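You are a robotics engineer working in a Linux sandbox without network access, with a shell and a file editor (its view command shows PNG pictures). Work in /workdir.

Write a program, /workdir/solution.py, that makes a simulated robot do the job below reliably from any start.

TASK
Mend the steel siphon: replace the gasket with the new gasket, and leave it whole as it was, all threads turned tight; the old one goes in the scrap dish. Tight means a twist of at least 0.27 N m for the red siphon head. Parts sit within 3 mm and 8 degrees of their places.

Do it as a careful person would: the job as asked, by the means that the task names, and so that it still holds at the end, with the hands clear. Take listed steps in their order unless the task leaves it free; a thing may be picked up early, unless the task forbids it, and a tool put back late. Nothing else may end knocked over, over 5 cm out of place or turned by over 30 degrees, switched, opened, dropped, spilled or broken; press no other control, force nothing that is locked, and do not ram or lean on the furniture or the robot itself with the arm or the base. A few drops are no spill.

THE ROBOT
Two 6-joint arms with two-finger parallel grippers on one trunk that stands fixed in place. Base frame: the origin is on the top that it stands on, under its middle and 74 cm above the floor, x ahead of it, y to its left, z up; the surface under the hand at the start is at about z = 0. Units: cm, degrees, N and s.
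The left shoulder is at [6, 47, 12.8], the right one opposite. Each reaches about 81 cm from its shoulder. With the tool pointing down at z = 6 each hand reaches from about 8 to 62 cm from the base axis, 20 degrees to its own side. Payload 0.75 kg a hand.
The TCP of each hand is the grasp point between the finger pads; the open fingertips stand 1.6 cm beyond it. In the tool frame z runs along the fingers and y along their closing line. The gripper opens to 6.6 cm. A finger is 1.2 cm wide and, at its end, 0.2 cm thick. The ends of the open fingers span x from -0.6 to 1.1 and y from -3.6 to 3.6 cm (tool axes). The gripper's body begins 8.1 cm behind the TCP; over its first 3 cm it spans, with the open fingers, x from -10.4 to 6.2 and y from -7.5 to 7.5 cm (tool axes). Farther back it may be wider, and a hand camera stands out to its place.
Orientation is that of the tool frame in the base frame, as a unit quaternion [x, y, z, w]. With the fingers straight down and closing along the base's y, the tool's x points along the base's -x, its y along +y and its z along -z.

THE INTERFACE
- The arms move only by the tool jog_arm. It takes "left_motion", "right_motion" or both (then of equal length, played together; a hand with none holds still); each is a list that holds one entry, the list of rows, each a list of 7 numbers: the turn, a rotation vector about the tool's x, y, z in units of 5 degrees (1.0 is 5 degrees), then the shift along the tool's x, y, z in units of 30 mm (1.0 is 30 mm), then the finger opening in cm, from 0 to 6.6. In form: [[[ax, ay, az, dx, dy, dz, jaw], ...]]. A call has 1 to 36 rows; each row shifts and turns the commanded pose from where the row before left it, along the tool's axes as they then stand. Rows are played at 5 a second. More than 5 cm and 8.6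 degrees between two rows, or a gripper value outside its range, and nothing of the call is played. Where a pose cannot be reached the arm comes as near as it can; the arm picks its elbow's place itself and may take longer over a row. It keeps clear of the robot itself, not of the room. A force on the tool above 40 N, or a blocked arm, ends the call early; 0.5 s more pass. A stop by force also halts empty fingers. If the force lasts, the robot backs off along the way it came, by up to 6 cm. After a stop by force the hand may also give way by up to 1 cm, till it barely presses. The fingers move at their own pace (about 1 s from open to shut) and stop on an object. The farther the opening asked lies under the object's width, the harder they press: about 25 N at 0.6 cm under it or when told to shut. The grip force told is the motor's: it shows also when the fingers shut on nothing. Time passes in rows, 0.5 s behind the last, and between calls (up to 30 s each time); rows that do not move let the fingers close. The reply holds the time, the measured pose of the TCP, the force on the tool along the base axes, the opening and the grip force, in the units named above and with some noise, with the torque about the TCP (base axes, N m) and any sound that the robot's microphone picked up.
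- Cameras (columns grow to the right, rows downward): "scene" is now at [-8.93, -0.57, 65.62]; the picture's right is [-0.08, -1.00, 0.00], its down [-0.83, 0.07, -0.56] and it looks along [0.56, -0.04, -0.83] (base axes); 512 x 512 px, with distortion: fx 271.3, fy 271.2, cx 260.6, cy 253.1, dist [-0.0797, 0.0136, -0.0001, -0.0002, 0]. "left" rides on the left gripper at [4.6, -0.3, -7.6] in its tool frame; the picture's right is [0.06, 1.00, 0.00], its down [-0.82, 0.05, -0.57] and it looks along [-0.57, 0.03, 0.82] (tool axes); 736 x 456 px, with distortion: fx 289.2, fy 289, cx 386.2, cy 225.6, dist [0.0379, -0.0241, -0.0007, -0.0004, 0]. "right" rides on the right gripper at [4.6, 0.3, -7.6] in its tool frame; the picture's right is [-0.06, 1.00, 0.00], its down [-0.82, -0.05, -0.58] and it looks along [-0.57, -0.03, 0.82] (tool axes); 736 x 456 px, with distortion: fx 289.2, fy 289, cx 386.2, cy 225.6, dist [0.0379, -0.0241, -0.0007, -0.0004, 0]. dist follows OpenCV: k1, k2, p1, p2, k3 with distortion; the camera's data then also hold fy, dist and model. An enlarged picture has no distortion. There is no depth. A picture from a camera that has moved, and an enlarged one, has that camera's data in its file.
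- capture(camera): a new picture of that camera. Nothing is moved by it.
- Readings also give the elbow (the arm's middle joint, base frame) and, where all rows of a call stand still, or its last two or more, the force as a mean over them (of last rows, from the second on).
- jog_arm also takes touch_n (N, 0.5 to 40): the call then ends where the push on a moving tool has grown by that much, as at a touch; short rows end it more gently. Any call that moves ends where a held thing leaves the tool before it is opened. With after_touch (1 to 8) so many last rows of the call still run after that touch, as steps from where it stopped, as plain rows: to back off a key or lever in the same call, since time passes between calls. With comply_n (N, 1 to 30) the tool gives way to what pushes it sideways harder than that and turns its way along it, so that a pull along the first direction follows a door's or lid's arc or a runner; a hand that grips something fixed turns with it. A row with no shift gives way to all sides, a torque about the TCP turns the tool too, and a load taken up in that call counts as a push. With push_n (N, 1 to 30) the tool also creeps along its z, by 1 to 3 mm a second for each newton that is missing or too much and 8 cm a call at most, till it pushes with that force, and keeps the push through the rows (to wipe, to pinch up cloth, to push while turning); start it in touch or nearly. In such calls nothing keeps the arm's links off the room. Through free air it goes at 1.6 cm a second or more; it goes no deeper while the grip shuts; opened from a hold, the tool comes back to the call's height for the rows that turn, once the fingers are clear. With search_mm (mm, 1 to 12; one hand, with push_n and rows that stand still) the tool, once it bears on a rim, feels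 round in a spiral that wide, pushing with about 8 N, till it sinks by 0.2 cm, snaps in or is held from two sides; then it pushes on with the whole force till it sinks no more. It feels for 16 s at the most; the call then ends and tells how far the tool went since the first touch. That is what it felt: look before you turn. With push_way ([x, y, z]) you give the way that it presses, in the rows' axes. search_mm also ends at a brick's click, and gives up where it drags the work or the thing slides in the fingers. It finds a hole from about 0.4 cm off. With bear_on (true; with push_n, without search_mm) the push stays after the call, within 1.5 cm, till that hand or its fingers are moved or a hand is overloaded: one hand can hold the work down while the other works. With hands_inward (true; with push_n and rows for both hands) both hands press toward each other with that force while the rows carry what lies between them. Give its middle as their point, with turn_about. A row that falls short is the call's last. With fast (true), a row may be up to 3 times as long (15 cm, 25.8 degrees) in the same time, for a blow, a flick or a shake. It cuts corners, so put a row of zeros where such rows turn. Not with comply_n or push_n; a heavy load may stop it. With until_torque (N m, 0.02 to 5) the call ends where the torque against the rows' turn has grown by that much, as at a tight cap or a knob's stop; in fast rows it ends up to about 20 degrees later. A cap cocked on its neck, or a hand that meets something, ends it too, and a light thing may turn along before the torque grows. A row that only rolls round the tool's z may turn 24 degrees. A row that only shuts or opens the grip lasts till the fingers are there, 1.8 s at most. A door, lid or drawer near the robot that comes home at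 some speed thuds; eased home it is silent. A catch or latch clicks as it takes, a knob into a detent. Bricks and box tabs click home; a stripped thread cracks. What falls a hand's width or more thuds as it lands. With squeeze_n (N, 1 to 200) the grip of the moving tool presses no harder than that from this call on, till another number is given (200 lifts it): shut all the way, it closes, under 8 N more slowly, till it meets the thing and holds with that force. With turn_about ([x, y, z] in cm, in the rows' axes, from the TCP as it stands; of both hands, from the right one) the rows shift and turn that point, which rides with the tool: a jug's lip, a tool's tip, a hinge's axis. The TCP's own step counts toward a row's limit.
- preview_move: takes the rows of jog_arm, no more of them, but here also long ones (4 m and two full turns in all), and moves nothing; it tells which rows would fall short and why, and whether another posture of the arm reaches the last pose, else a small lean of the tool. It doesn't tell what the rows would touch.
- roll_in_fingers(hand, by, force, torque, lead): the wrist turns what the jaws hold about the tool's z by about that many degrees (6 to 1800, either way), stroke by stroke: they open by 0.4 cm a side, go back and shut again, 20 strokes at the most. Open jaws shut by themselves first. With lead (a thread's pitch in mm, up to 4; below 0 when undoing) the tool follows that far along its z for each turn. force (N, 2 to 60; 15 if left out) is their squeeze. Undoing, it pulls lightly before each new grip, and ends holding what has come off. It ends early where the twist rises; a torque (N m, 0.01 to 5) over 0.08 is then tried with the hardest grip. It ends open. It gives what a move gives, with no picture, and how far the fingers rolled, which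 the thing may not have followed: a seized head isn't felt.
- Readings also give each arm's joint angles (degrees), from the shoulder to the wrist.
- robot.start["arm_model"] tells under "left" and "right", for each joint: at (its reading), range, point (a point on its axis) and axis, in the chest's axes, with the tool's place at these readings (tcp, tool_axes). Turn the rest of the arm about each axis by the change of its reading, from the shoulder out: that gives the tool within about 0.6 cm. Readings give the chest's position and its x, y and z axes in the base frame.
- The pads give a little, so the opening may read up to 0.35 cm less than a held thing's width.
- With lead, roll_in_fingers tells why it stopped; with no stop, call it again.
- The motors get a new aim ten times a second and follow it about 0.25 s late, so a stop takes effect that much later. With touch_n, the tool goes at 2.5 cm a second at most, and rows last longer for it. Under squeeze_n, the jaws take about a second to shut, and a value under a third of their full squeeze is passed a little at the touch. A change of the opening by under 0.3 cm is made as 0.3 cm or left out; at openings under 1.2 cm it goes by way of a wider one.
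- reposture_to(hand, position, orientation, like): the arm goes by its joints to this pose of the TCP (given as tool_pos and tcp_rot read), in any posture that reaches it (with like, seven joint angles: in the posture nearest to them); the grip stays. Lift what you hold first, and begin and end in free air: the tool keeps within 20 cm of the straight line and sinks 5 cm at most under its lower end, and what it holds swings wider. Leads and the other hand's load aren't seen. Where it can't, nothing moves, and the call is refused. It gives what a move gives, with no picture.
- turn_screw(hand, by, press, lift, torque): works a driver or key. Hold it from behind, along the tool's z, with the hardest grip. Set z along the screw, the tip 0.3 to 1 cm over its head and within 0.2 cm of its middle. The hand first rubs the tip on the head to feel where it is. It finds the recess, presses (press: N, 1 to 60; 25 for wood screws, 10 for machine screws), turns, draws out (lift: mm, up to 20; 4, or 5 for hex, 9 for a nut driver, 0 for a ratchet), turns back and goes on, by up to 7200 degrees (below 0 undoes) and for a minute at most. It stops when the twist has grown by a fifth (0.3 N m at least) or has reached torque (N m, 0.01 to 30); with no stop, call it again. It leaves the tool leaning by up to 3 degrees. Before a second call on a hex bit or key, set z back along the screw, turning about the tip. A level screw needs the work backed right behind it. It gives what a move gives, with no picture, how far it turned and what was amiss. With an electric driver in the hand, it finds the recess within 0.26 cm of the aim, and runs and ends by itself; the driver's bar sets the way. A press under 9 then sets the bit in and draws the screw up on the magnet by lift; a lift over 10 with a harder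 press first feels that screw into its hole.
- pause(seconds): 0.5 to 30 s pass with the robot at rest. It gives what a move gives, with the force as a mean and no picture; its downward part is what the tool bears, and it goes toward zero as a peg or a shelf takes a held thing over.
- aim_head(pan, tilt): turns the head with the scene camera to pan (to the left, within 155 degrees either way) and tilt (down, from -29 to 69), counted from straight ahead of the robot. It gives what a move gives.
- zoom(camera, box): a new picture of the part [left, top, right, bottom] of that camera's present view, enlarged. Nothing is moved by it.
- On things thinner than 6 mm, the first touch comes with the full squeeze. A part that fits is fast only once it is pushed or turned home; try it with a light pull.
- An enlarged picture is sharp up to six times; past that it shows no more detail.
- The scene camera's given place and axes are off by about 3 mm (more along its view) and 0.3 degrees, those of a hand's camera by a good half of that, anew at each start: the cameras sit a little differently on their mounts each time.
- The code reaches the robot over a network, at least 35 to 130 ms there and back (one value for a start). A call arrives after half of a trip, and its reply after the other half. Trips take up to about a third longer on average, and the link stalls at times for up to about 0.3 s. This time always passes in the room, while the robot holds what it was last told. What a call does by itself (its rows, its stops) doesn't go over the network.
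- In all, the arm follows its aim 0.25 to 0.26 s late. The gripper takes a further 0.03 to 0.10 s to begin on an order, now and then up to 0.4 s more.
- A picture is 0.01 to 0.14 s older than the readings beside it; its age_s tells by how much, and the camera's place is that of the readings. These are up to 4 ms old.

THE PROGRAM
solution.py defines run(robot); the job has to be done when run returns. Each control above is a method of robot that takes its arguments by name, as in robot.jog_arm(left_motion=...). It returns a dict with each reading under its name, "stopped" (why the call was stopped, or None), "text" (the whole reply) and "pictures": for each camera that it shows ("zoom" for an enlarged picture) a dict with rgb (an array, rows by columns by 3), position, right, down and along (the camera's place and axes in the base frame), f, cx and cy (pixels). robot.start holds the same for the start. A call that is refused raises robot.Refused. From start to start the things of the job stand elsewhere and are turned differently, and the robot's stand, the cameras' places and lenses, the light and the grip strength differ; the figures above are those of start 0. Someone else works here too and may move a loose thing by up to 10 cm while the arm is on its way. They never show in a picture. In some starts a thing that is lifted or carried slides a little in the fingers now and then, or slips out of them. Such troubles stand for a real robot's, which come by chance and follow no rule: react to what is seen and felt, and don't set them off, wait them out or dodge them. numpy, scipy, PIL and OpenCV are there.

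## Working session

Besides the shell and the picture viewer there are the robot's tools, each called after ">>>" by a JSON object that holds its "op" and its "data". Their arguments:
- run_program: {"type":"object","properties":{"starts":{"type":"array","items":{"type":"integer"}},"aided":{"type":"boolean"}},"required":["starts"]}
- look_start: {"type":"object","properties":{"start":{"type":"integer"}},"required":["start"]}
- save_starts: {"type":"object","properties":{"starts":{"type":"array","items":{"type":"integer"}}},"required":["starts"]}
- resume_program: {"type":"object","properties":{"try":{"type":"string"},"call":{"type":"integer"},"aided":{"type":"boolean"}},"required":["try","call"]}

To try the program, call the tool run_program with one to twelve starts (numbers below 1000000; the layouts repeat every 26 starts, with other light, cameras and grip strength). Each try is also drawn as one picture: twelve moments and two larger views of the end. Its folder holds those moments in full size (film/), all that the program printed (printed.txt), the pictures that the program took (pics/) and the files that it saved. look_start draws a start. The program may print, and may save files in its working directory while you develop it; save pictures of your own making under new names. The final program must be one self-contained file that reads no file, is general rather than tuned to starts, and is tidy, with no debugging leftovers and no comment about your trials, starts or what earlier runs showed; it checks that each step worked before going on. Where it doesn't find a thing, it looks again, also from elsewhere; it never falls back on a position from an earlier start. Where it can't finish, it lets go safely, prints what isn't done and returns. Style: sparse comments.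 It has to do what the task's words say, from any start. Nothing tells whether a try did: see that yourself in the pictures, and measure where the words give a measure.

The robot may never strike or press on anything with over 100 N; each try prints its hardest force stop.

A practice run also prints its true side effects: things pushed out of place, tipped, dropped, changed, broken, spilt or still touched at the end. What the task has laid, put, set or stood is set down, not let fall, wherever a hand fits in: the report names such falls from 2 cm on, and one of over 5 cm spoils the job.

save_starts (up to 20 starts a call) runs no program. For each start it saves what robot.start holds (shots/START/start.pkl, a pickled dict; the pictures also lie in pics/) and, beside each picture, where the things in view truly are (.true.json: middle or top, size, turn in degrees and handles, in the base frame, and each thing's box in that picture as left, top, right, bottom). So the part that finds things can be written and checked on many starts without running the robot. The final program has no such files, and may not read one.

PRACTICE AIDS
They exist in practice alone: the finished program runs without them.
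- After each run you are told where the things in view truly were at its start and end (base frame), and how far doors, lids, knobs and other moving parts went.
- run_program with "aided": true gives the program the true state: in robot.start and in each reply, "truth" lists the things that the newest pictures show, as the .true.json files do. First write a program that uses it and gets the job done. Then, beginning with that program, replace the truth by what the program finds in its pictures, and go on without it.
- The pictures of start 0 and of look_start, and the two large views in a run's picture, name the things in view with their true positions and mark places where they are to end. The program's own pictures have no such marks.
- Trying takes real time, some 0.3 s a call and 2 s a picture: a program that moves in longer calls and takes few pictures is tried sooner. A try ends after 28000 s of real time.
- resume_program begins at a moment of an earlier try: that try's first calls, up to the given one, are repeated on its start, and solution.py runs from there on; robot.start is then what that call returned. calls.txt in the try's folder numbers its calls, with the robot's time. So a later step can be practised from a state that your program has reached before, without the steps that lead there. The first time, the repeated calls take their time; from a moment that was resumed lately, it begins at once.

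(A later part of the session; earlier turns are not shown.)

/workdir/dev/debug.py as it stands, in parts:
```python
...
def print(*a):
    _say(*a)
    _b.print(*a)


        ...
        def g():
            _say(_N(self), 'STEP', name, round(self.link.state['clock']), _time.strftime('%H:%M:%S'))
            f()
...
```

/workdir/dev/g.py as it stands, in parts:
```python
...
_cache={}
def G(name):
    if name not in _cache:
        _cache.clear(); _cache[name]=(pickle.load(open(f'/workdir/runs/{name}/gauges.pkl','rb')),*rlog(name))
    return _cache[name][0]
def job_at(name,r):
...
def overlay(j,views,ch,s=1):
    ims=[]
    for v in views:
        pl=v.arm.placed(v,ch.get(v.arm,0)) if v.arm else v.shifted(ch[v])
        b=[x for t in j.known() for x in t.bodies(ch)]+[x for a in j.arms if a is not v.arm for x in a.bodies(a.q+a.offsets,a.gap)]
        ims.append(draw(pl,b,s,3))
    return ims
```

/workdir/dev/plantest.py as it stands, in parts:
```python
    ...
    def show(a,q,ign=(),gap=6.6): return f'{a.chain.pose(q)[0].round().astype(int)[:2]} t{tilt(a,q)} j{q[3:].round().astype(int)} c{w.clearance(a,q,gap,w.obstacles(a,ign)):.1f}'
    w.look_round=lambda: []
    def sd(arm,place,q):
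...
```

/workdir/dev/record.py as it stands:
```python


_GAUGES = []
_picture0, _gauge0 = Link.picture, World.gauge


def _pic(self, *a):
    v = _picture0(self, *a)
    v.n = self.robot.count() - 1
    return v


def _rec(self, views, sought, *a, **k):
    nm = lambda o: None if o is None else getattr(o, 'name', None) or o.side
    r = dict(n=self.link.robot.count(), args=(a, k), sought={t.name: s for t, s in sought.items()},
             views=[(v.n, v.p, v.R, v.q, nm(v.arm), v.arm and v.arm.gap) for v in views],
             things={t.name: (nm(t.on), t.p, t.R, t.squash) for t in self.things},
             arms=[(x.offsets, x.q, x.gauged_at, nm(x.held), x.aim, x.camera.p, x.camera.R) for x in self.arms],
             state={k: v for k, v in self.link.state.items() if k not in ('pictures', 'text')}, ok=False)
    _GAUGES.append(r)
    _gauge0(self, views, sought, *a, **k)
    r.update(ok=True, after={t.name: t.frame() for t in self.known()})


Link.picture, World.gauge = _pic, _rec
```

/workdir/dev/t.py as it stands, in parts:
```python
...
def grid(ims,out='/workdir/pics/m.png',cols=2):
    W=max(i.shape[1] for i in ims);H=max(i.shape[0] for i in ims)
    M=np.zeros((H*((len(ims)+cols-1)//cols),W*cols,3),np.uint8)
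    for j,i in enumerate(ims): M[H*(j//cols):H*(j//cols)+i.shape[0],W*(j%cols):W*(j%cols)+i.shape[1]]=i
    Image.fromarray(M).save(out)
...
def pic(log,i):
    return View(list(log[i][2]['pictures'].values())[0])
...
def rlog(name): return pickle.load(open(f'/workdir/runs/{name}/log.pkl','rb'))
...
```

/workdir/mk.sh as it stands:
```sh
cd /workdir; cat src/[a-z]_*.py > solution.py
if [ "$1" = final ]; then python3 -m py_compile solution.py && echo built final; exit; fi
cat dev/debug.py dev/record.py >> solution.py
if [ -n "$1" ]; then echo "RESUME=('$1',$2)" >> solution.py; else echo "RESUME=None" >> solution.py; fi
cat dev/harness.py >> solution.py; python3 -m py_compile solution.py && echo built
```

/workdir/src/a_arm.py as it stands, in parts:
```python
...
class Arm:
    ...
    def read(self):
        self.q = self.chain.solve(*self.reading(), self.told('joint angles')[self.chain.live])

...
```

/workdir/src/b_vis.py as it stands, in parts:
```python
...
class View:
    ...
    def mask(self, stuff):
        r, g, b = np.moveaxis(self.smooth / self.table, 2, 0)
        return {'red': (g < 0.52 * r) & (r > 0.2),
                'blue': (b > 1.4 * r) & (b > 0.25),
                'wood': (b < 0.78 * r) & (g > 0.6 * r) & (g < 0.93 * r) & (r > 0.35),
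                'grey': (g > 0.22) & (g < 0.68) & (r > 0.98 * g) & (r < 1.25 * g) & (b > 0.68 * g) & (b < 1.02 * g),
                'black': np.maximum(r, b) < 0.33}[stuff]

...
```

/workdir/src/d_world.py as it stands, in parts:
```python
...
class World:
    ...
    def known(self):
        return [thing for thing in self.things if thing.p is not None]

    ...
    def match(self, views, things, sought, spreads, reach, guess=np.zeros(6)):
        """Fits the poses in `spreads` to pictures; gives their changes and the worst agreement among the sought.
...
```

```bash
cd /workdir && export OMP_NUM_THREADS=1 && sed -i 's/    w.look_round=lambda: \[\]/    w.look_round=lambda: []; w.first_mark=90; w.label=180/' dev/plantest.py && ls shots | tr '\n' ' '; time (python3 dev/plantest.py $(seq 0 2 25) > /tmp/p0 & python3 dev/plantest.py $(seq 1 2 25) > /tmp/p1; wait); cat /tmp/p0 /tmp/p1 | sed 's/  */ /g' | cut -c1-230
```

```text
0 1 10 11 12 13 14 15 16 17 18 19 2 20 21 22 23 24 25 3 4 5 6 7 8 9 0 90 H[ 5 17] t0 j[ 0 49 33] c4.9 O[13 -5] t0 j[ 0 72 -23] c2.7 N[18 18] t0 j[ 0 49 -38] c2.6 H[ 5 17] t0 j[ 0 49 -123] c4.6 R[13 -4] t0 j[ 0 59 -40] c2.4 D[ 20 -23] t0 j[ 0 48 31] c2.0 1
2 92 H[12 14] t0 j[ 0 51 -10] c4.4 O[27 -5] t0 j[ 0 79 -22] c3.4 N[18 27] t0 j[ 0 46 14] c3.5 H[12 14] t15 j[ 16 37 128] c4.1 R[27 -4] t0 j[ 0 65 33] c2.0 D[ 13 -10] t0 j[ 0 55 79] c2.0 2
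nospot new gasket
4 92 H[ 5 20] t0 j[ 0 48 -12] c4.0 O[13 -5] t0 j[ 0 72 -23] c2.7 N[31 18] t15 j[11 67 39] c2.6 H[ 4 20] t10 j[ 10 39 132] c4.2 R[14 -5] t15 j[ 11 41 -36] c3.5 D[ 21 -23] t0 j[ 0 49 73] c2.0 2
6 92 H[ 7 17] t0 j[ 0 49 12] c3.6 O[ 15 -13] t9 j[ 0 77 -8] c2.2 N[10 1] t10 j[ -8 71 -49] c0.3 H[ 8 17] t10 j[ -10 40 -132] c5.1 R[ 14 -14] t15 j[-20 45 -97] c3.7 D[ 0 -16] t0 j[ 0 50 -79] c2.0 5
8 91 H[13 20] t0 j[ 0 48 -15] c4.1 O[13 -2] t0 j[ 0 67 -68] c2.2 N[25 36] t0 j[ 0 46 0] c4.1 H[13 20] t5 j[ 5 44 135] c4.0 R[13 -2] t15 j[-2 41 8] c2.2 D[ 21 -14] t0 j[ 0 53 51] c2.0 2
10 93 H[13 12] t0 j[ 0 53 -12] c3.1 O[11 -6] t0 j[ 0 74 40] c2.0 N[10 25] t0 j[ 0 46 5] c4.7 H[13 12] t10 j[ 9 43 134] c2.7 R[10 -6] t0 j[ 0 57 -36] c2.1 D[23 -6] t0 j[ 0 61 52] c2.0 1
12 91 H[ 5 20] t0 j[ 0 48 3] c4.7 O[12 -6] t0 j[ 0 74 -81] c2.5 N[19 16] t15 j[ 20 41 105] c1.7 H[ 5 20] t20 j[ -24 29 -125] c4.9 R[12 -6] t0 j[ 0 57 -113] c2.5 D[ 7 -21] t0 j[ 0 47 -76] c2.0 2
14 92 H[ 5 17] t0 j[ 0 49 -57] c4.2 O[30 -6] t0 j[ 0 87 65] c1.5 N[15 25] t0 j[ 0 46 97] c3.4 H[ 5 17] t0 j[ 0 49 123] c4.2 R[30 -6] t0 j[ 0 64 74] c2.8 D[ 17 -14] t0 j[ 0 52 56] c2.0 2
16 91 H[30 49] t0 j[ 0 47 54] c3.6 O[13 3] t0 j[ 0 61 -54] c2.7 N[11 17] t0 j[ 0 49 -39] c3.2 H[30 49] t0 j[ 0 47 -126] c3.8 R[14 3] t0 j[ 0 69 6] c1.8 D[ 14 -14] t0 j[ 0 51 -75] c2.0 1
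18 93 H[10 14] t0 j[ 0 51 -113] c4.4 O[ 10 -11] t0 j[ 0 85 -49] c3.3 N[ 7 27] t0 j[ 0 46 -3] c5.6 H[10 14] t0 j[ 0 51 67] c2.9 R[ 10 -11] t0 j[ 0 53 -127] c2.8 D[ 23 -21] t0 j[ 0 50 12] c1.8 1
20 91 H[ 6 12] t0 j[ 0 52 -75] c2.3 O[36 1] t0 j[ 0 77 -3] c4.0 N[ 7 23] t0 j[ 0 46 -2] c4.1 H[ 6 12] t0 j[ 0 52 129] c2.3 R[36 2] t0 j[ 0 83 -2] c4.1 D[22 -6] t0 j[ 0 60 99] c1.8 2
22 93 H[ 9 17] t0 j[ 0 49 -6] c3.7 O[13 -2] t0 j[ 0 67 -68] c2.7 N[25 16] t15 j[-7 34 21] c1.2 H[ 9 17] t15 j[ 15 34 133] c6.1 R[13 -2] t0 j[ 0 62 -129] c2.7 D[ 23 -13] t0 j[ 0 55 18] c1.8 1
24 92 H[ 5 18] t0 j[ 0 48 -12] c3.7 O[13 -5] t0 j[ 0 72 -23] c2.7 N[15 28] t0 j[ 0 46 50] c3.7 H[ 4 18] t10 j[ 10 39 132] c3.8 R[14 -5] t15 j[ 11 41 -36] c3.4 D[ 26 -20] t0 j[ 0 51 53] c1.9 1
1 92 H[16 21] t0 j[ 0 48 -37] c4.0 O[12 5] t0 j[ 0 59 -113] c1.7 N[ 5 18] t0 j[ 0 48 -74] c3.8 H[16 21] t0 j[ 0 48 131] c3.4 R[12 5] t0 j[ 0 71 -81] c1.7 D[ 14 -13] t0 j[ 0 52 62] c1.8 1
3 92 H[ 7 11] t0 j[ 0 53 -77] c1.6 O[15 -3] t0 j[ 0 70 -25] c3.4 N[ 5 20] t0 j[ 0 47 2] c3.7 H[ 7 11] t0 j[ 0 53 127] c1.2 R[15 -3] t30 j[-8 17 11] c3.9 D[ 21 -22] t0 j[ 0 49 59] c2.0 1
5 92 H[42 11] t0 j[ 0 70 0] c3.0 O[30 -2] t0 j[ 0 76 4] c3.5 N[ 9 19] t0 j[ 0 48 -96] c3.0 H[42 11] t0 j[ 0 70 0] c3.0 R[30 -2] t0 j[ 0 70 107] c3.7 D[ 16 -15] t0 j[ 0 51 42] c1.9 2
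7 92 H[ 6 18] t0 j[ 0 48 15] c4.6 O[13 3] t0 j[ 0 61 -54] c2.5 N[21 21] t15 j[ 1 30 -1] c1.0 H[ 6 18] t10 j[ -11 40 -128] c5.6 R[14 3] t0 j[ 0 69 6] c1.6 D[ 22 -11] t0 j[ 0 56 -84] c1.9 1
9 94 H[34 49] t0 j[ 0 48 25] c3.8 O[16 3] t0 j[ 0 62 -43] c3.3 N[14 20] t0 j[ 0 47 -1] c5.4 H[34 49] t0 j[ 0 48 -131] c3.8 R[16 3] t15 j[-1 46 4] c3.4 D[ 12 -13] t0 j[ 0 52 66] c2.0 1
11 91 H[13 9] t0 j[ 0 55 -11] c3.4 O[12 -6] t0 j[ 0 74 23] c3.0 N[14 22] t0 j[ 0 47 -3] c4.3 H[14 9] t15 j[ 15 40 129] c2.4 R[12 -6] t0 j[ 0 57 96] c3.4 D[27 -6] t0 j[ 0 63 78] c1.9 1
13 92 H[ 5 18] t0 j[ 0 48 -12] c3.7 O[14 6] t0 j[ 0 58 5] c3.1 N[20 22] t0 j[ 0 48 -29] c3.3 H[ 4 18] t10 j[ 10 39 132] c6.7 R[14 6] t0 j[ 0 74 22] c3.7 D[ 19 -10] t0 j[ 0 55 70] c1.8 2
15 93 H[ 7 17] t0 j[ 0 49 12] c4.0 O[15 0] t0 j[ 0 65 -56] c3.3 N[ 6 31] t0 j[ 0 47 0] c3.7 H[ 8 17] t10 j[ -10 40 -132] c5.1 R[15 0] t15 j[ 5 43 -15] c3.3 D[ 14 -16] t0 j[ 0 50 60] c2.0 1
17 90 H[ 5 17] t0 j[ 0 49 33] c3.6 O[32 0] t0 j[ 0 74 16] c3.4 N[17 21] t15 j[ -19 35 -120] c1.8 H[ 5 17] t0 j[ 0 49 -123] c4.6 R[32 0] t0 j[ 0 74 106] c3.4 D[ 22 -13] t0 j[ 0 54 34] c1.8 2
19 92 H[ 6 18] t0 j[ 0 48 15] c4.6 O[15 5] t0 j[ 0 59 -132] c3.4 N[22 18] t0 j[ 0 50 46] c2.9 H[ 6 18] t10 j[ -11 40 -128] c5.6 R[15 5] t0 j[ 0 72 -70] c3.7 D[ 16 -11] t0 j[ 0 54 59] c1.8 2
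21 93 H[10 15] t0 j[ 0 50 7] c5.0 O[13 -5] t0 j[ 0 72 -23] c2.7 N[21 39] t0 j[ 0 47 -1] c4.3 H[11 15] t15 j[ -15 35 -132] c6.2 R[13 -4] t0 j[ 0 59 -40] c2.5 D[ 32 -18] t0 j[ 0 56 33] c2.0 2
23 92 H[ 5 15] t0 j[ 0 50 33] c3.3 O[11 -5] t0 j[ 0 71 25] c1.8 N[ 0 27] t0 j[ 0 46 17] c4.1 H[ 5 15] t0 j[ 0 50 -123] c3.4 R[10 -4] t0 j[ 0 59 -36] c1.5 D[22 -9] t0 j[ 0 58 82] c2.0 1
25 92 H[42 6] t0 j[ 0 76 4] c4.6 O[13 -3] t0 j[ 0 69 -23] c2.4 N[ 8 17] t0 j[ 0 48 -123] c3.5 H[42 6] t0 j[ 0 76 4] c4.6 R[13 -3] t0 j[ 0 60 -129] c2.9 D[ 12 -19] t0 j[ 0 49 -87] c2.0 2
real	1m7.603s
user	2m11.590s
sys	0m0.258s
```

```bash
cd /workdir && sed -i 's/w.first_mark=90; w.label=180/w.first_mark=-90; w.label=180/' dev/plantest.py && ./mk.sh
```

```text
built
```

>>> {"op": "run_program", "data": {"starts": [5,14,20,22,24,25,26,27,28,29,30,31]}}

```text
start 5: the program ran to its end; ended at 905 s after 628 calls; force stops 0; side effects: none; picture: runs/031_start5/film.png
truly, at the start (base frame, cm): new gasket middle [9.5, 18.8, 0.8], turned 98.0 degrees; red siphon head middle [20.6, 9.5, 21.1], turned -90.0 degrees; scrap dish top [16.2, -15.1, 0.4], turned -66.0 degrees; tube stand middle [25.6, 30.0, 3.8], turned -90.0 degrees; leaflet middle [42.3, 50.6, 13.3], turned -90.0 degrees; steel siphon bottle middle [20.6, 10.0, 9.3], turned -90.0 degrees
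truly, at the end (base frame, cm): red siphon head middle [20.5, 9.6, 21.1], turned -85.0 degrees; gasket middle [15.8, -15.2, 1.2], turned -30.0 degrees; scrap dish top [16.2, -15.1, 0.4], turned -66.0 degrees; leaflet middle [42.3, 50.6, 13.3], turned -90.0 degrees; tube stand middle [25.6, 30.0, 3.8], turned -90.0 degrees
The gasket is replaced, the head is tight and the old gasket is in the dish.

start 14: the program ran to its end; ended at 905 s after 650 calls; force stops 0; side effects: none; picture: runs/031_start14/film.png
truly, at the start (base frame, cm): new gasket middle [14.8, 25.0, 0.8], turned 5.0 degrees; red siphon head middle [20.6, 4.5, 21.1], turned -90.0 degrees; scrap dish top [17.2, -14.3, 0.4], turned -78.0 degrees; leaflet middle [44.4, 33.8, 13.3], turned -96.0 degrees; tube stand middle [25.6, 25.0, 3.8], turned -90.0 degrees; steel siphon bottle middle [20.6, 5.0, 9.3], turned -90.0 degrees
truly, at the end (base frame, cm): red siphon head middle [20.4, 4.5, 21.1], turned -91.0 degrees; gasket middle [17.1, -14.2, 1.2], turned -30.0 degrees; scrap dish top [17.2, -14.2, 0.4], turned -78.0 degrees; leaflet middle [44.4, 33.8, 13.3], turned -96.0 degrees; tube stand middle [25.6, 25.0, 3.8], turned -90.0 degrees
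The gasket is replaced, the head is tight and the old gasket is in the dish.

start 20: the program ran to its end; ended at 961 s after 670 calls; force stops 0; side effects: none; picture: runs/031_start20/film.png
truly, at the start (base frame, cm): new gasket middle [6.9, 22.4, 0.8], turned 87.0 degrees; red siphon head middle [20.6, 9.5, 21.1], turned -90.0 degrees; scrap dish top [21.2, -6.5, 0.4], turned -103.0 degrees; leaflet middle [45.3, 37.8, 13.3], turned -101.0 degrees; tube stand middle [25.6, 30.0, 3.8], turned -90.0 degrees; steel siphon bottle middle [20.6, 10.0, 9.3], turned -90.0 degrees
truly, at the end (base frame, cm): red siphon head middle [20.7, 9.6, 21.1], turned -84.0 degrees; gasket middle [21.5, -6.2, 1.2], turned -135.0 degrees; scrap dish top [21.2, -6.5, 0.4], turned -103.0 degrees; leaflet middle [45.3, 37.8, 13.3], turned -101.0 degrees; tube stand middle [25.6, 30.0, 3.8], turned -90.0 degrees
While fitting the new gasket: the new gasket did not show as expected.
The gasket is replaced, the head is tight and the old gasket is in the dish.

start 22: the program ran to its end; ended at 917 s after 681 calls; force stops 0; side effects: none; picture: runs/031_start22/film.png
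truly, at the start (base frame, cm): new gasket middle [25.1, 16.3, 0.8], turned 109.0 degrees; red siphon head middle [25.6, 4.5, 21.1], turned -90.0 degrees; scrap dish top [23.4, -13.5, 0.4], turned -52.0 degrees; steel siphon bottle middle [25.6, 5.0, 9.3], turned -90.0 degrees; tube stand middle [30.6, 25.0, 3.8], turned -90.0 degrees; scrap dish middle [23.4, -13.5, 1.3], turned -52.0 degrees
truly, at the end (base frame, cm): red siphon head middle [25.9, 5.3, 21.1], turned -74.0 degrees; gasket middle [23.2, -13.4, 1.2], turned 164.0 degrees; scrap dish top [23.4, -13.4, 0.4], turned -52.0 degrees; leaflet middle [50.5, 45.3, 13.3], turned -95.0 degrees; tube stand middle [30.6, 25.0, 3.8], turned -90.0 degrees
The gasket is replaced, the head is tight and the old gasket is in the dish.

start 24: the program ran to its end; ended at 854 s after 621 calls; force stops 0; side effects: none; picture: runs/031_start24/film.png
truly, at the start (base frame, cm): new gasket middle [14.5, 28.5, 0.8], turned 126.0 degrees; red siphon head middle [20.6, 9.5, 21.1], turned -90.0 degrees; scrap dish top [25.5, -19.9, 0.4], turned -86.0 degrees; leaflet middle [45.0, 38.0, 13.3], turned -99.0 degrees; tube stand middle [25.6, 30.0, 3.8], turned -90.0 degrees; steel siphon bottle middle [20.6, 10.0, 9.3], turned -90.0 degrees; scrap dish middle [25.5, -19.9, 1.3], turned -86.0 degrees
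truly, at the end (base frame, cm): red siphon head middle [20.6, 9.5, 21.1], turned -88.0 degrees; gasket middle [25.4, -19.9, 1.2], turned -135.0 degrees; scrap dish top [25.5, -19.9, 0.4], turned -86.0 degrees; leaflet middle [45.0, 38.0, 13.3], turned -99.0 degrees; tube stand middle [25.6, 30.0, 3.8], turned -90.0 degrees; scrap dish middle [25.5, -19.9, 1.3], turned -86.0 degrees
The gasket is replaced, the head is tight and the old gasket is in the dish.

start 25: the program ran to its end; ended at 904 s after 661 calls; force stops 0; side effects: none; picture: runs/031_start25/film.png
truly, at the start (base frame, cm): new gasket middle [7.8, 17.0, 0.8], turned -41.0 degrees; red siphon head middle [20.6, 9.5, 21.1], turned -90.0 degrees; scrap dish top [12.0, -19.0, 0.4], turned -104.0 degrees; leaflet middle [46.5, 34.9, 13.3], turned -98.0 degrees; tube stand middle [25.6, 30.0, 3.8], turned -90.0 degrees; steel siphon bottle middle [20.6, 10.0, 9.3], turned -90.0 degrees
truly, at the end (base frame, cm): red siphon head middle [20.6, 9.5, 21.1], turned -93.0 degrees; gasket middle [12.1, -19.2, 1.2], turned -164.0 degrees; scrap dish top [12.0, -19.0, 0.4], turned -104.0 degrees; leaflet middle [46.5, 34.9, 13.3], turned -98.0 degrees; tube stand middle [25.6, 30.0, 3.8], turned -90.0 degrees
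The gasket is replaced, the head is tight and the old gasket is in the dish.

start 26: the program ran to its end; ended at 920 s after 644 calls; force stops 0; side effects: none; picture: runs/031_start26/film.png
truly, at the start (base frame, cm): new gasket middle [18.1, 18.8, 0.8], turned 129.0 degrees; red siphon head middle [25.6, 4.5, 21.1], turned -90.0 degrees; scrap dish top [19.2, -22.6, 0.4], turned -63.0 degrees; steel siphon bottle middle [25.6, 5.0, 9.3], turned -90.0 degrees; tube stand middle [30.6, 25.0, 3.8], turned -90.0 degrees; leaflet middle [52.9, 38.8, 13.3], turned -93.0 degrees; scrap dish middle [19.2, -22.6, 1.3], turned -63.0 degrees
truly, at the end (base frame, cm): red siphon head middle [25.5, 4.7, 21.1], turned -92.0 degrees; gasket middle [19.3, -23.0, 1.2], turned 135.0 degrees; scrap dish top [19.2, -22.6, 0.4], turned -63.0 degrees; leaflet middle [52.9, 38.8, 13.3], turned -93.0 degrees; tube stand middle [30.6, 25.0, 3.8], turned -90.0 degrees; scrap dish middle [19.2, -22.6, 1.3], turned -63.0 degrees
The gasket is replaced, the head is tight and the old gasket is in the dish.

start 27: the program ran to its end; ended at 984 s after 729 calls; force stops 0; side effects: none; picture: runs/031_start27/film.png
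truly, at the start (base frame, cm): new gasket middle [6.2, 17.7, 0.8], turned 121.0 degrees; red siphon head middle [25.6, 4.5, 21.1], turned -90.0 degrees; scrap dish top [14.2, -13.2, 0.4], turned -84.0 degrees; steel siphon bottle middle [25.6, 5.0, 9.3], turned -90.0 degrees; tube stand middle [30.6, 25.0, 3.8], turned -90.0 degrees; leaflet middle [50.8, 39.6, 13.3], turned -83.0 degrees
truly, at the end (base frame, cm): red siphon head middle [25.7, 4.8, 21.1], turned -100.0 degrees; gasket middle [13.8, -13.1, 1.2], turned -10.0 degrees; scrap dish top [14.2, -13.2, 0.4], turned -84.0 degrees; leaflet middle [50.8, 39.6, 13.3], turned -83.0 degrees; tube stand middle [30.6, 25.0, 3.8], turned -90.0 degrees
While tightening the head: the head is short of its tight place.
The gasket is replaced, the head is tight and the old gasket is in the dish.

start 28: the program ran to its end; ended at 859 s after 628 calls; force stops 0; side effects: none; picture: runs/031_start28/film.png
truly, at the start (base frame, cm): new gasket middle [17.9, 27.2, 0.8], turned 113.0 degrees; red siphon head middle [30.6, 9.5, 21.1], turned -90.0 degrees; scrap dish top [13.0, -9.7, 0.4], turned -92.0 degrees; tube stand middle [35.6, 30.0, 3.8], turned -90.0 degrees; steel siphon bottle middle [30.6, 10.0, 9.3], turned -90.0 degrees; leaflet middle [55.7, 42.3, 13.3], turned -84.0 degrees
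truly, at the end (base frame, cm): red siphon head middle [30.6, 10.1, 21.1], turned -82.0 degrees; gasket middle [12.7, -9.9, 1.2], turned -118.0 degrees; scrap dish top [13.1, -9.6, 0.4], turned -92.0 degrees; leaflet middle [55.7, 42.3, 13.3], turned -84.0 degrees; tube stand middle [35.6, 30.0, 3.8], turned -90.0 degrees
The gasket is replaced, the head is tight and the old gasket is in the dish.

start 29: the program ran to its end; ended at 911 s after 629 calls; force stops 0; side effects: none; picture: runs/031_start29/film.png
truly, at the start (base frame, cm): new gasket middle [4.9, 20.2, 0.8], turned -54.0 degrees; red siphon head middle [20.6, 9.5, 21.1], turned -90.0 degrees; scrap dish top [20.2, -22.3, 0.4], turned -89.0 degrees; leaflet middle [45.9, 32.8, 13.3], turned -100.0 degrees; tube stand middle [25.6, 30.0, 3.8], turned -90.0 degrees; steel siphon bottle middle [20.6, 10.0, 9.3], turned -90.0 degrees; scrap dish middle [20.2, -22.3, 1.3], turned -89.0 degrees
truly, at the end (base frame, cm): red siphon head middle [21.2, 10.2, 21.1], turned -77.0 degrees; gasket middle [20.2, -22.3, 1.2], turned 29.0 degrees; scrap dish top [20.2, -22.3, 0.4], turned -89.0 degrees; leaflet middle [45.9, 32.8, 13.3], turned -100.0 degrees; tube stand middle [25.6, 30.0, 3.8], turned -90.0 degrees; scrap dish middle [20.2, -22.3, 1.3], turned -89.0 degrees
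The gasket is replaced, the head is tight and the old gasket is in the dish.

start 30: the program ran to its end; ended at 525 s after 375 calls; force stops 0; side effects: none; picture: runs/031_start30/film.png
truly, at the start (base frame, cm): new gasket middle [29.9, 18.2, 0.8], turned -175.0 degrees; red siphon head middle [20.6, 9.5, 21.1], turned -90.0 degrees; scrap dish top [20.6, -22.8, 0.4], turned -107.0 degrees; steel siphon bottle middle [20.6, 10.0, 9.3], turned -90.0 degrees; tube stand middle [25.6, 30.0, 3.8], turned -90.0 degrees; leaflet middle [46.7, 43.7, 13.3], turned -92.0 degrees; scrap dish middle [20.6, -22.8, 1.3], turned -107.0 degrees
truly, at the end (base frame, cm): new gasket middle [29.9, 18.2, 0.8], turned -175.0 degrees; white dip tube middle [21.3, 10.6, 11.9], turned -85.0 degrees; brass valve middle [21.2, 10.7, 21.0], turned -85.0 degrees; valve spring middle [21.2, 10.7, 21.8], turned -85.0 degrees; red siphon head middle [4.5, 18.9, 3.8], turned -105.0 degrees; gasket middle [12.2, -7.1, 0.8], turned -57.0 degrees; scrap dish top [20.6, -22.8, 0.4], turned -107.0 degrees; leaflet middle [46.7, 43.7, 13.3], turned -92.0 degrees; tube stand middle [25.6, 30.0, 3.8], turned -90.0 degrees; scrap dish middle [20.6, -22.8, 1.3], turned -107.0 degrees
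While fitting the new gasket: the left hand cannot get at the new gasket.
While fitting the new gasket: the left hand cannot get at the new gasket.
While fitting the new gasket: the left hand cannot get at the new gasket.
While fitting the new gasket: the left hand cannot get at the new gasket.
While fitting the new gasket: the left hand cannot get at the new gasket.
Not done: fitting the new gasket, putting the dip tube back, putting the head on, tightening the head, putting the old gasket in the dish.

start 31: the program ran to its end; ended at 866 s after 634 calls; force stops 0; side effects: none; picture: runs/031_start31/film.png
truly, at the start (base frame, cm): new gasket middle [9.5, 18.8, 0.8], turned 98.0 degrees; red siphon head middle [20.6, 9.5, 21.1], turned -90.0 degrees; scrap dish top [16.2, -15.1, 0.4], turned -66.0 degrees; tube stand middle [25.6, 30.0, 3.8], turned -90.0 degrees; leaflet middle [42.3, 50.6, 13.3], turned -90.0 degrees; steel siphon bottle middle [20.6, 10.0, 9.3], turned -90.0 degrees
truly, at the end (base frame, cm): red siphon head middle [20.4, 10.0, 21.1], turned -83.0 degrees; gasket middle [15.9, -15.2, 1.2], turned -28.0 degrees; scrap dish top [16.3, -15.0, 0.4], turned -66.0 degrees; leaflet middle [42.3, 50.6, 13.3], turned -90.0 degrees; tube stand middle [25.6, 30.0, 3.8], turned -90.0 degrees
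The gasket is replaced, the head is tight and the old gasket is in the dish.
```

```bash
cd /workdir && export OMP_NUM_THREADS=1 && cat dev/tight.py; python3 dev/tight.py 031 | cut -c1-330; for s in 5 20 22 27 28 29 30; do echo $s $(grep -o "w\[[^]]*\]" runs/031_start$s/debug.txt | tr -d 'w' | tr '\n' ' '); done
```

```text
import re,sys,glob
for d in sorted(glob.glob(f'/workdir/runs/{sys.argv[1]}_*'),key=lambda d:int(d.split('start')[1])):
    t=open(d+'/debug.txt').read()
    if 'STEP tightening' not in t: continue
    i=t.index('STEP tightening'); pre=t[:i]
    j=t.find('STEP putting the old'); seg=t[i:j if j>0 else None]
    print('==',d.split('start')[1],'labels',' '.join(re.findall(r'label (-?\d+)',pre)),'| j6',re.findall(r'plan left \[[^\]]*\] \[[^\]]* +(\S+)\] tilt (\d+)',pre)[-1])
    out=[]
    for m in re.finditer(r'undone (-?\d+)|(-?\d+):(-?\d\.\d\d)|label (-?\d+)|(While[^\n]*)',seg):
        if m[2] and int(m[2])>130 and float(m[3])<0.25: continue
        out.append(f'U{m[1]}' if m[1] else f'{m[2]}:{m[3][1:] if m[3][0]=="0" else m[3]}' if m[2] else f'L{int(m[4])%360}' if m[4] else '!'+m[5][35:50])
    print('  ',' '.join(out)[:700])
== 5 labels -179 -181 -181 -180 -181 -180 -181 -180 -179 | j6 ('-6.', '0')
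   L179 U1005 L180 U823 L180 U643 L179 U464 L179 U283 103:.17 L178 U105 40:.14 34:.17 28:.21 22:.32 18:.43 14:.50 10:.61 6:.55 2:.27 -4:.67 L178 U7
== 14 labels -182 -182 -181 -180 -181 -178 -179 -179 -177 | j6 ('-4.', '0')
   L184 U994 L182 U816 L182 U637 L182 U456 L181 U277 97:.17 L182 U96 35:.18 29:.23 23:.14 17:.35 13:.39 9:.52 5:.53 1:.66 -3:.62 L182 U-2
== 20 labels -181 -181 -182 -180 -180 -181 -180 -180 -177 | j6 ('-7.', '0')
   L182 U1000 L181 U820 L181 U639 L182 U459 L181 U280 99:.14 L181 U100 35:.16 29:.18 23:.31 19:.39 15:.45 11:.45 7:.26 1:.49 -3:.57 -7:.62 -11:.64 L180 U4
== 22 labels -180 -180 -180 -175 -173 -173 -174 -174 -167 | j6 ('4.', '0')
   L194 U991 L194 U812 L194 U632 L193 U453 L193 U273 93:.08 L193 U93 35:.17 29:.13 23:.22 17:.34 13:.40 9:.53 5:.52 1:.27 -3:.52 -7:.60 L193 U5 L193 U5 -8:.56 L194 U4
== 24 labels -182 -181 -182 -180 -181 -181 -181 -181 -180 | j6 ('-6.', '0')
   L181 U996 L180 U819 L180 U638 L179 U459 L179 U280 100:.14 L179 U100 35:.16 29:.15 23:.21 17:.34 13:.42 9:.45 5:.42 1:.49 -3:.60 -7:.62 -11:.62 L179 U0
== 25 labels -180 -182 -180 -181 -181 -181 -181 -180 -181 | j6 ('-7.', '0')
   L179 U1002 L178 U823 L178 U643 L178 U463 L177 U284 104:.10 L177 U104 39:.15 33:.14 27:.18 21:.26 15:.40 11:.46 7:.57 3:.60 -1:.61 L178 U-1
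== 26 labels -181 -181 -181 -181 -181 -181 -181 -181 -178 | j6 ('5.', '0')
   L183 U1002 L183 U823 L182 U643 L183 U463 L183 U283 103:.12 L183 U102 37:.18 31:.14 25:.15 19:.27 15:.32 11:.42 7:.42 3:.29 -1:.40 -5:.53 -9:.57 -13:.61 -17:.58 L180 U-1
== 27 labels -165 -164 -164 -165 -164 -164 -159 -159 -173 | j6 ('5.', '0')
   L185 U1020 L185 U836 L185 U656 L185 U475 L185 U296 116:.18 L185 U116 51:.15 35:.20 29:.24 23:.37 19:.44 15:.30 9:.46 5:.58 1:.58 -3:.67 -7:.68 L184 U9 ! is short of it L186 U8 2:.35 -2:.55 -6:.55 -10:.19 -16:.31 -20:.47 -24:.09 -30:.65 -34:1.05 L179 U6
== 28 labels -180 -180 -181 -178 -179 -179 -179 -174 -173 | j6 ('-4.', '0')
   L188 U1005 L188 U825 L189 U646 L189 U466 L188 U286 105:.17 L189 U105 40:.13 34:.13 28:.15 22:.18 16:.34 12:.42 8:.49 4:.52 0:.69 L187 U2
== 29 labels -182 -182 -179 -175 -173 -173 -172 -171 -169 | j6 ('7.', '0')
   L190 U990 L190 U812 L190 U632 L190 U451 L190 U271 91:.17 L190 U91 35:.14 29:.18 23:.21 17:.33 13:.39 9:.49 5:.55 1:.27 -5:.54 -9:.60 L189 U3
== 31 labels -180 -180 -177 -176 -175 -176 -176 -176 -176 | j6 ('-7.', '0')
   L185 U998 L184 U819 L184 U638 L184 U458 L183 U278 98:.15 L183 U99 35:.18 29:.15 23:.29 19:.36 15:.42 11:.48 7:.57 3:.61 -1:.51 L178 U8
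5 [-1 0.06] [-3 0.14] [-4 0.20] [-5 0.29] [-3 0.33] [-3 0.42] [-4 0.65] [-2 1.04] [-.28 -.28 0 0 0 0] [-.04 .05 0 0 0 0] [-.08 .03 .20 -.24 1.60 0] [.01 0 -.01 .21 .04 0] [5 -0.02] [.01 0 .35 1.74 .31 0] [-.02 0 .02 .77 -1.19 0] [-.01 .01 -.05 0 0 0] [-.01 0 -.01 0 0 0] [-.01 0 -.02 0 0 0] [-.01 0 0 0 0 0] [-.01 0 -.01 0 0 0]
20 [-1 0.01] [-5 0.07] [-6 0.16] [-2 0.21] [-4 0.27] [-5 0.34] [-1 0.39] [-2 0.48] [1 0.89] [.20 -.13 0 0 0 0] [0 0 0 0 0 0] [-.08 -.44 0 0 0 0] [.08 -.01 0 0 0 0] [-.33 .02 .23 -.08 -.18 0] [.04 0 -.04 .18 1.05 0] [10 0.14] [.02 .06 .14 .47 .39 0] [-.01 -.01 .06 1.76 -.53 0] [-.01 -.01 -.03 0 0 0] [-.01 -.01 .01 0 0 0] [-.01 0 0 0 0 0] [-.01 0 0 0 0 0] [-.01 0 .01 0 0 0]
22 [-8 0.04] [-0 0.05] [1 0.11] [-3 0.21] [-4 0.33] [-4 0.41] [-2 0.56] [-3 1.33] [-.08 .05 0 0 0 0] [.05 .01 0 0 0 0] [-.26 .02 .23 -.12 1.51 0] [-.08 .02 .10 -.51 -1.85 0] [4 0.50] [0 .02 .31 .65 2.07 0] [-.02 .02 -.01 -.94 -1.06 0] [0 0 0 0 0 0] [-.01 0 .01 0 0 0]
27 [2 0.14] [-2 0.18] [-6 0.29] [-4 0.33] [-2 0.38] [-3 0.50] [0 0.75] [0 1.12] [.10 .13 0 0 0 0] [.05 .02 0 0 0 0] [-.10 .01 .23 .09 3.07 0] [.02 0 -.02 -.09 .40 0] [5 0.36] [-.02 .02 .19 .54 -1.44 0] [0 0 -.17 .27 .32 0] [-.01 .01 .06 0 0 0] [0 0 .02 0 0 0] [-.01 .01 .02 0 0 0] [-.01 .01 0 0 0 0] [0 .01 -.01 0 0 0]
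28 [-1 -0.13] [-1 -0.10] [-5 -0.07] [-2 -0.01] [-2 0.04] [-3 0.11] [-1 0.23] [-4 0.84] [.31 .04 0 0 0 0] [.13 -.03 0 0 0 0] [-.19 .02 .18 -.19 2.59 0] [0 .01 0 -.26 -.58 0] [4 0.34] [-.01 0 .30 .93 .49 0] [0 .01 -.03 -.04 .05 0] [-.01 0 0 0 0 0] [-.01 0 .01 0 0 0]
29 [5 -0.29] [-4 -0.26] [-3 -0.24] [-2 -0.21] [-2 -0.11] [-1 -0.01] [-3 0.20] [-2 0.43] [0 1.04] [.06 -.05 0 0 0 0] [.01 .04 0 0 0 0] [-.28 0 .30 1.45 -.52 0] [0 0 0 .27 -.03 0] [5 0.20] [-.01 0 .25 1.11 4.12 0] [-.01 -.01 .02 1.32 -.79 0] [.01 -.01 -.01 0 0 0] [0 0 0 0 0 0]
30 [1 0.16] [-0 0.31] [-3 0.43] [-0 0.63] [-3 1.33] [.01 .01 .09 0 0 0] [0 .01 .03 0 0 0] [0 .01 .03 0 0 0] [0 .01 .03 0 0 0] [0 .01 .03 0 0 0]
```

```bash
cd /workdir && export OMP_NUM_THREADS=1 && grep -n "" runs/031_start30/debug.txt | sed -n 1,200p | grep -v "gauge [01]" | cut -c1-170 | head -50; grep -n "FAIL" -B3 -A6 runs/031_start20/debug.txt | cut -c1-200; ls runs/031_start20/*FAIL*
```

```text
1:0 STEP finding the parts 0 00:18:12
2:19 STEP taking the head off 21 00:18:44
5:label -181 undone 0 40 shut head 5.03 32.9 err [.01 .09 .01] [.04 .11 0]
6:42 turn 121 undone 121 M -0.15 err [-.11 .06 -.02] 4.99
7:51 gauge* 0.95 bottle[-.16 .32 0 0 0 0] left[0 -.02 -.03 .11 .33 .04] head[0 0 -.10 0 0 -10.34]
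8:label -182 undone 112 59 shut head 4.99 32.6 err [.06 -.05 -.10] [-.04 -.14 .01]
9:61 turn 190 undone 302 M -0.17 err [.29 .15 .16] 4.99
11:label -179 undone 300 77 shut head 5.03 32.4 err [-.07 -.03 -.05] [.02 -.12 -.03]
12:79 turn 180 undone 480 M -0.14 err [.17 -.03 .10] 5.03
14:label -179 undone 480 98 shut head 4.99 32.7 err [-.02 -.08 .08] [.11 -.11 .05]
15:100 turn 180 undone 660 M -0.17 err [.12 -.05 .15] 4.99
17:label -180 undone 661 119 shut head 4.99 32.8 err [-.05 -.03 .04] [0 -.22 .08]
18:121 turn 180 undone 841 M -0.18 err [.29 -.03 .20] 4.99
20:label -179 undone 839 139 shut head 4.95 33.3 err [-.12 -.06 -.03] [-.11 -.12 .12]
21:141 turn 180 undone 1019 M -0.14 err [.42 .24 .25] 4.95
23:label -175 undone 1015 157 shut head 4.99 32.7 err [-.04 -.06 0] [.04 -.16 .03]
24:159 turn 80 undone 1095 M -0.37 err [.15 -.22 .08] 4.99
26:label -174 undone 1095 177 shut head 5.11 32.6 err [.04 -.10 .06] [-.01 .05 .03]
27:179 turn 15 undone 1110 M -0.11 err [.09 -.02 .02] 5.11
28:184 plan left [ 4.47 19.41  2.83] [ 93.  -1. 133.  -0.  48. -11.] tilt 0 0.1s
30:209 STEP lifting the dip tube out 292 00:26:45
33:228 shut dip tube 3.47 33.0 err [-.08 .03 0] [-.05 0 .11]
35:233 STEP taking the old gasket out 331 00:27:45
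36:234 plan left [20.79 10.14 20.17] [68.  7. 86. -0. 87. -7.] tilt 0 0.1s
39:248 shut old gasket 3.08 15.3 err [-.11 -.11 .07] [.10 -.07 .13]
40:w[1 0.16] w[-0 0.31] w[-3 0.43] w[-0 0.63] w[-3 1.33] 263 plan left [14.89 -3.4   2.63] [ 80.  37.  73.  -0.  70. -25.] tilt 0 0.1s
41:263 noplan right [15.33 -3.    2.5 ]
42:263 plan left [19.49 -4.91  2.63] [ 75.  43.  63.  -0.  74. -15.] tilt 0 0.1s
43:263 noplan right [19.83 -4.5   2.5 ]
44:263 plan left [28.7  -1.86  2.63] [65. 43. 62. -0. 74.  5.] tilt 0 0.1s
45:263 noplan right [28.83 -1.5   2.5 ]
46:263 plan left [24.1  -4.9   2.63] [71. 46. 57. -0. 77. -4.] tilt 0 0.1s
47:263 noplan right [24.33 -4.5   2.5 ]
48:263 plan left [31.6   1.1   2.63] [ 61.  40.  68.  -0.  72. -14.] tilt 0 0.1s
49:263 noplan right [31.83  1.5   2.5 ]
50:263 plan left [12.29 -7.8   2.63] [84. 46. 56. -0. 77. 39.] tilt 0 0.1s
51:263 plan right [12.33 -7.5   2.5 ] [ 81.  19. 106.   0.  56.  81.] tilt 0 0.1s
53:282 STEP fitting the new gasket 400 00:30:59
54:296 noplan left [30.28 17.7   2.36]
55:296 noplan left [30.36 17.7   2.31]
56:While fitting the new gasket: the left hand cannot get at the new gasket.
57:300 STEP fitting the new gasket 430 00:32:24
58:301 noplan left [30.28 17.7   2.36]
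59:301 noplan left [30.36 17.7   2.31]
60:While fitting the new gasket: the left hand cannot get at the new gasket.
61:305 STEP fitting the new gasket 439 00:32:51
62:306 noplan left [30.28 17.7   2.36]
63:306 noplan left [30.36 17.7   2.31]
64:While fitting the new gasket: the left hand cannot get at the new gasket.
65:310 STEP fitting the new gasket 448 00:33:17
44-268 STEP fitting the new gasket 408 00:32:00
45-269 plan left [ 6.79 22.51  2.5 ] [ 88.  -6. 140.  -0.  46.  -2.] tilt 0 0.4s
46-278 gauge 0.83 bottle[0 0 0 0 0 0] new[.20 -.13 0 0 0 0] left[.09 -.18 -.18 -.07 .41 -.06]
47:284 gaugeFAIL 0.0 bottle[0 0 0 0 0 0] new[0 0 0 0 0 0] left[0 .06 .04 -.04 .10 .04]
48-While fitting the new gasket: the new gasket did not show as expected.
49-293 STEP fitting the new gasket 446 00:33:27
50-294 plan left [ 0.03 30.1   2.5 ] [109. -18. 152.  -0.  47.   4.] tilt 0 0.4s
51-300 gauge 0.8 bottle[0 0 0 0 0 0] new[-.08 -.44 0 0 0 0] left[0 -.23 -.18 .33 .26 .42]
52-304 gauge 0.85 bottle[0 0 0 0 0 0] new[.08 -.01 0 0 0 0] left[.01 .06 .11 .01 -.21 -.12]
53-310 shut new gasket 3.18 14.6 err [-.02 -.01 -.01] [-.10 -.05 .02]
runs/031_start20/g0284FAIL.jpg
```

```bash
cd /workdir && export OMP_NUM_THREADS=1 && cat > /tmp/a5.py <<'E'
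exec(open('/workdir/dev/g.py').read())
import re
ims=[]
st,log=rlog('031_start27')
txt=open('/workdir/runs/031_start27/debug.txt').read()
z=[i for i,l in enumerate(log) if l[0]=='zoom' and l[1]['camera']=='scene']
for i in (z[0],z[7],z[-1]):
    ims.append(pic(log,i).rgb); m=pic(log,i).mask('blue'); ims.append(np.repeat(m[...,None]*255,3,2).astype(np.uint8))
st,log=rlog('031_start30')
i=[i for i,l in enumerate(log) if l[0]=='capture' and l[1]['camera']=='scene']
ims=[cv2.resize(x,(300,300)) for x in ims]
top=np.hstack(ims)
a=pic(log,i[-1]).rgb; b=np.array(Image.open(glob.glob('/workdir/runs/031_start20/*FAIL*')[0]))
bot=np.hstack([cv2.resize(a[40:400,40:400],(456,456)),b])
grid([top,bot],cols=1)
E
python3 /tmp/a5.py
```

```text
(no output)
```

View /workdir/pics/m.png

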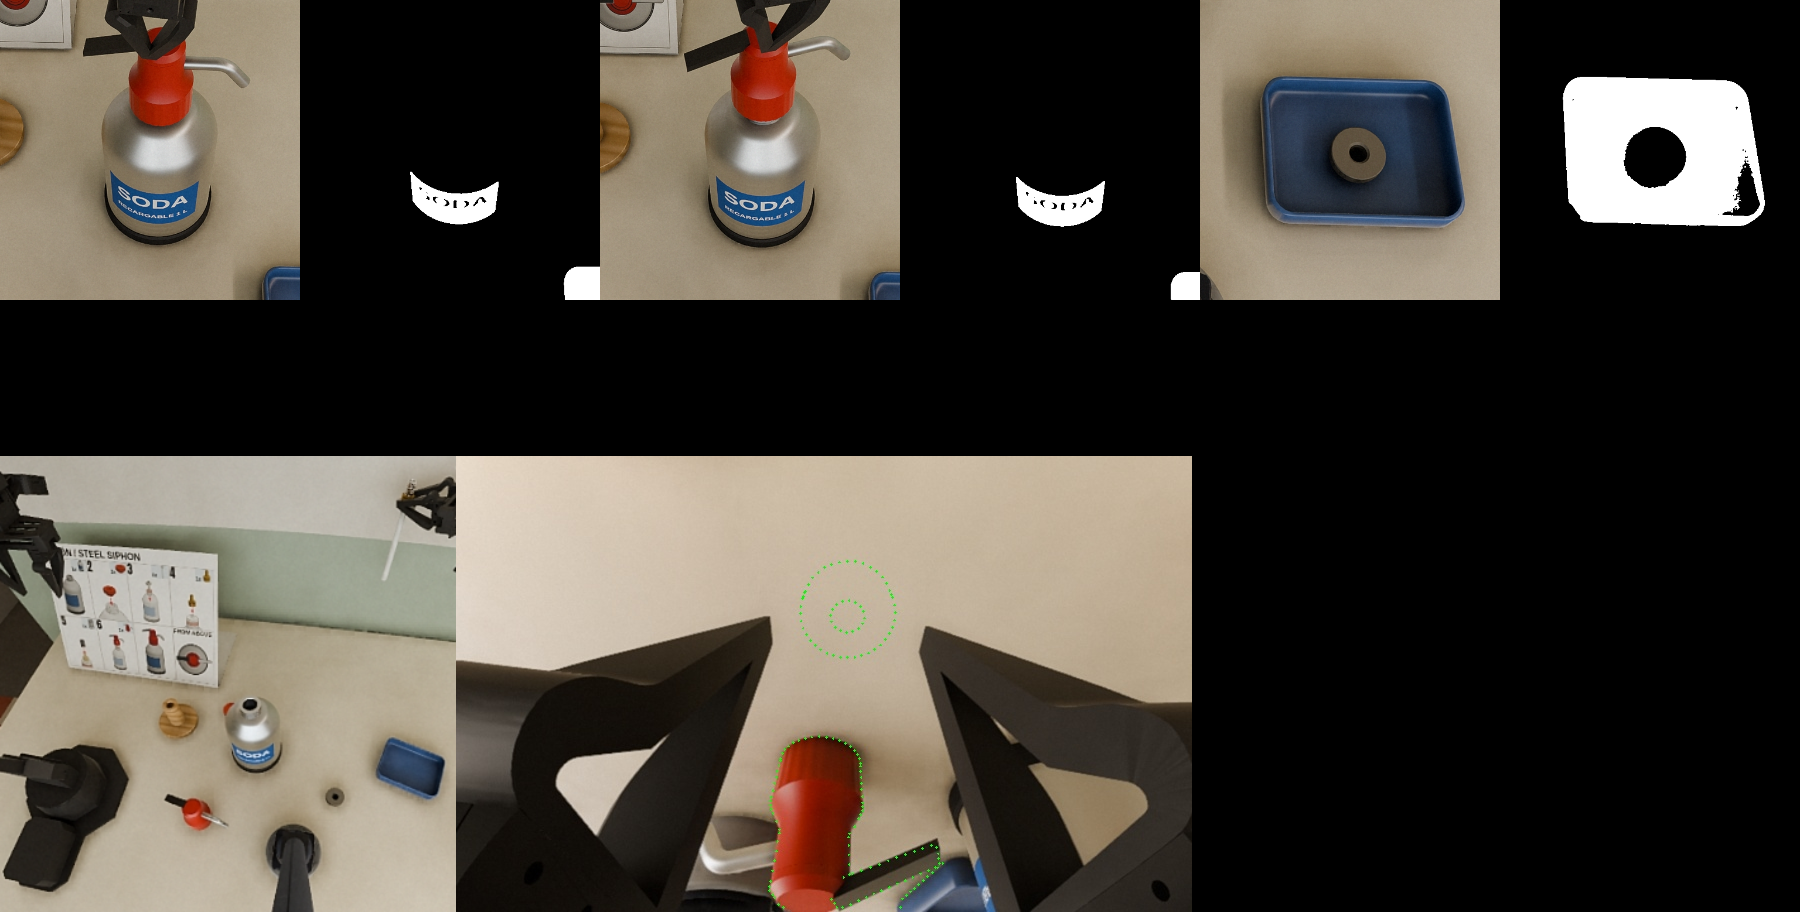

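```bash
cd /workdir && export OMP_NUM_THREADS=1 && grep -m3 "gauge" runs/031_start27/debug.txt; cat > /tmp/a6.py <<'E'
exec(open('/workdir/dev/g.py').read())
name='031_start27'; recs=G(name); _,st,log=_cache[name]
z=[i for i,l in enumerate(log) if l[0]=='zoom' and l[1]['camera']=='scene']
ims=[]
for i in (z[0],z[7],z[-3]):
    r=[x for x in recs if x['n']>i][0]
    j,_,_=job_at(name,r); v=pic(log,i)
    ch,ag=j.match([v],j.known(),[j.bottle],{v:(0.4,)*6},1.5)
    print(i,j.bottle.p,ag,ch[v])
    ims+=overlay(j,[v],{v:np.zeros(6)})+overlay(j,[v],ch)
grid(ims,cols=4)
E
python3 /tmp/a6.py
```

```text
18 gauge* 0.8 bottle[.42 .80 0 0 0 0] left[2.22 .48 -.50 -4.86 -1.30 .84] head[0 0 -.03 0 0 -5.52]
22 gauge 0.92 bottle[.15 .03 0 0 0 0] left[.05 -.01 -.01 -.41 -.01 -.22] head[0 0 .03 0 0 .77]
39 gauge* 0.94 bottle[0 .08 0 0 0 0] left[.02 .01 -.01 .13 -.07 .56] head[0 0 -.02 0 0 -13.52]
22 [25.55  5.1   0.  ] 0.17204301075268819 [ 0.49  0.19 -0.77 -0.06 -0.07  0.12]
154 [25.83  5.66  0.  ] 0.14545454545454545 [ 0.06  0.5   0.11 -0.17 -0.01 -0.31]
674 [25.68  5.21  0.  ] 0.0 [-0.56  0.26  0.46  0.22 -0.45  0.21]
```

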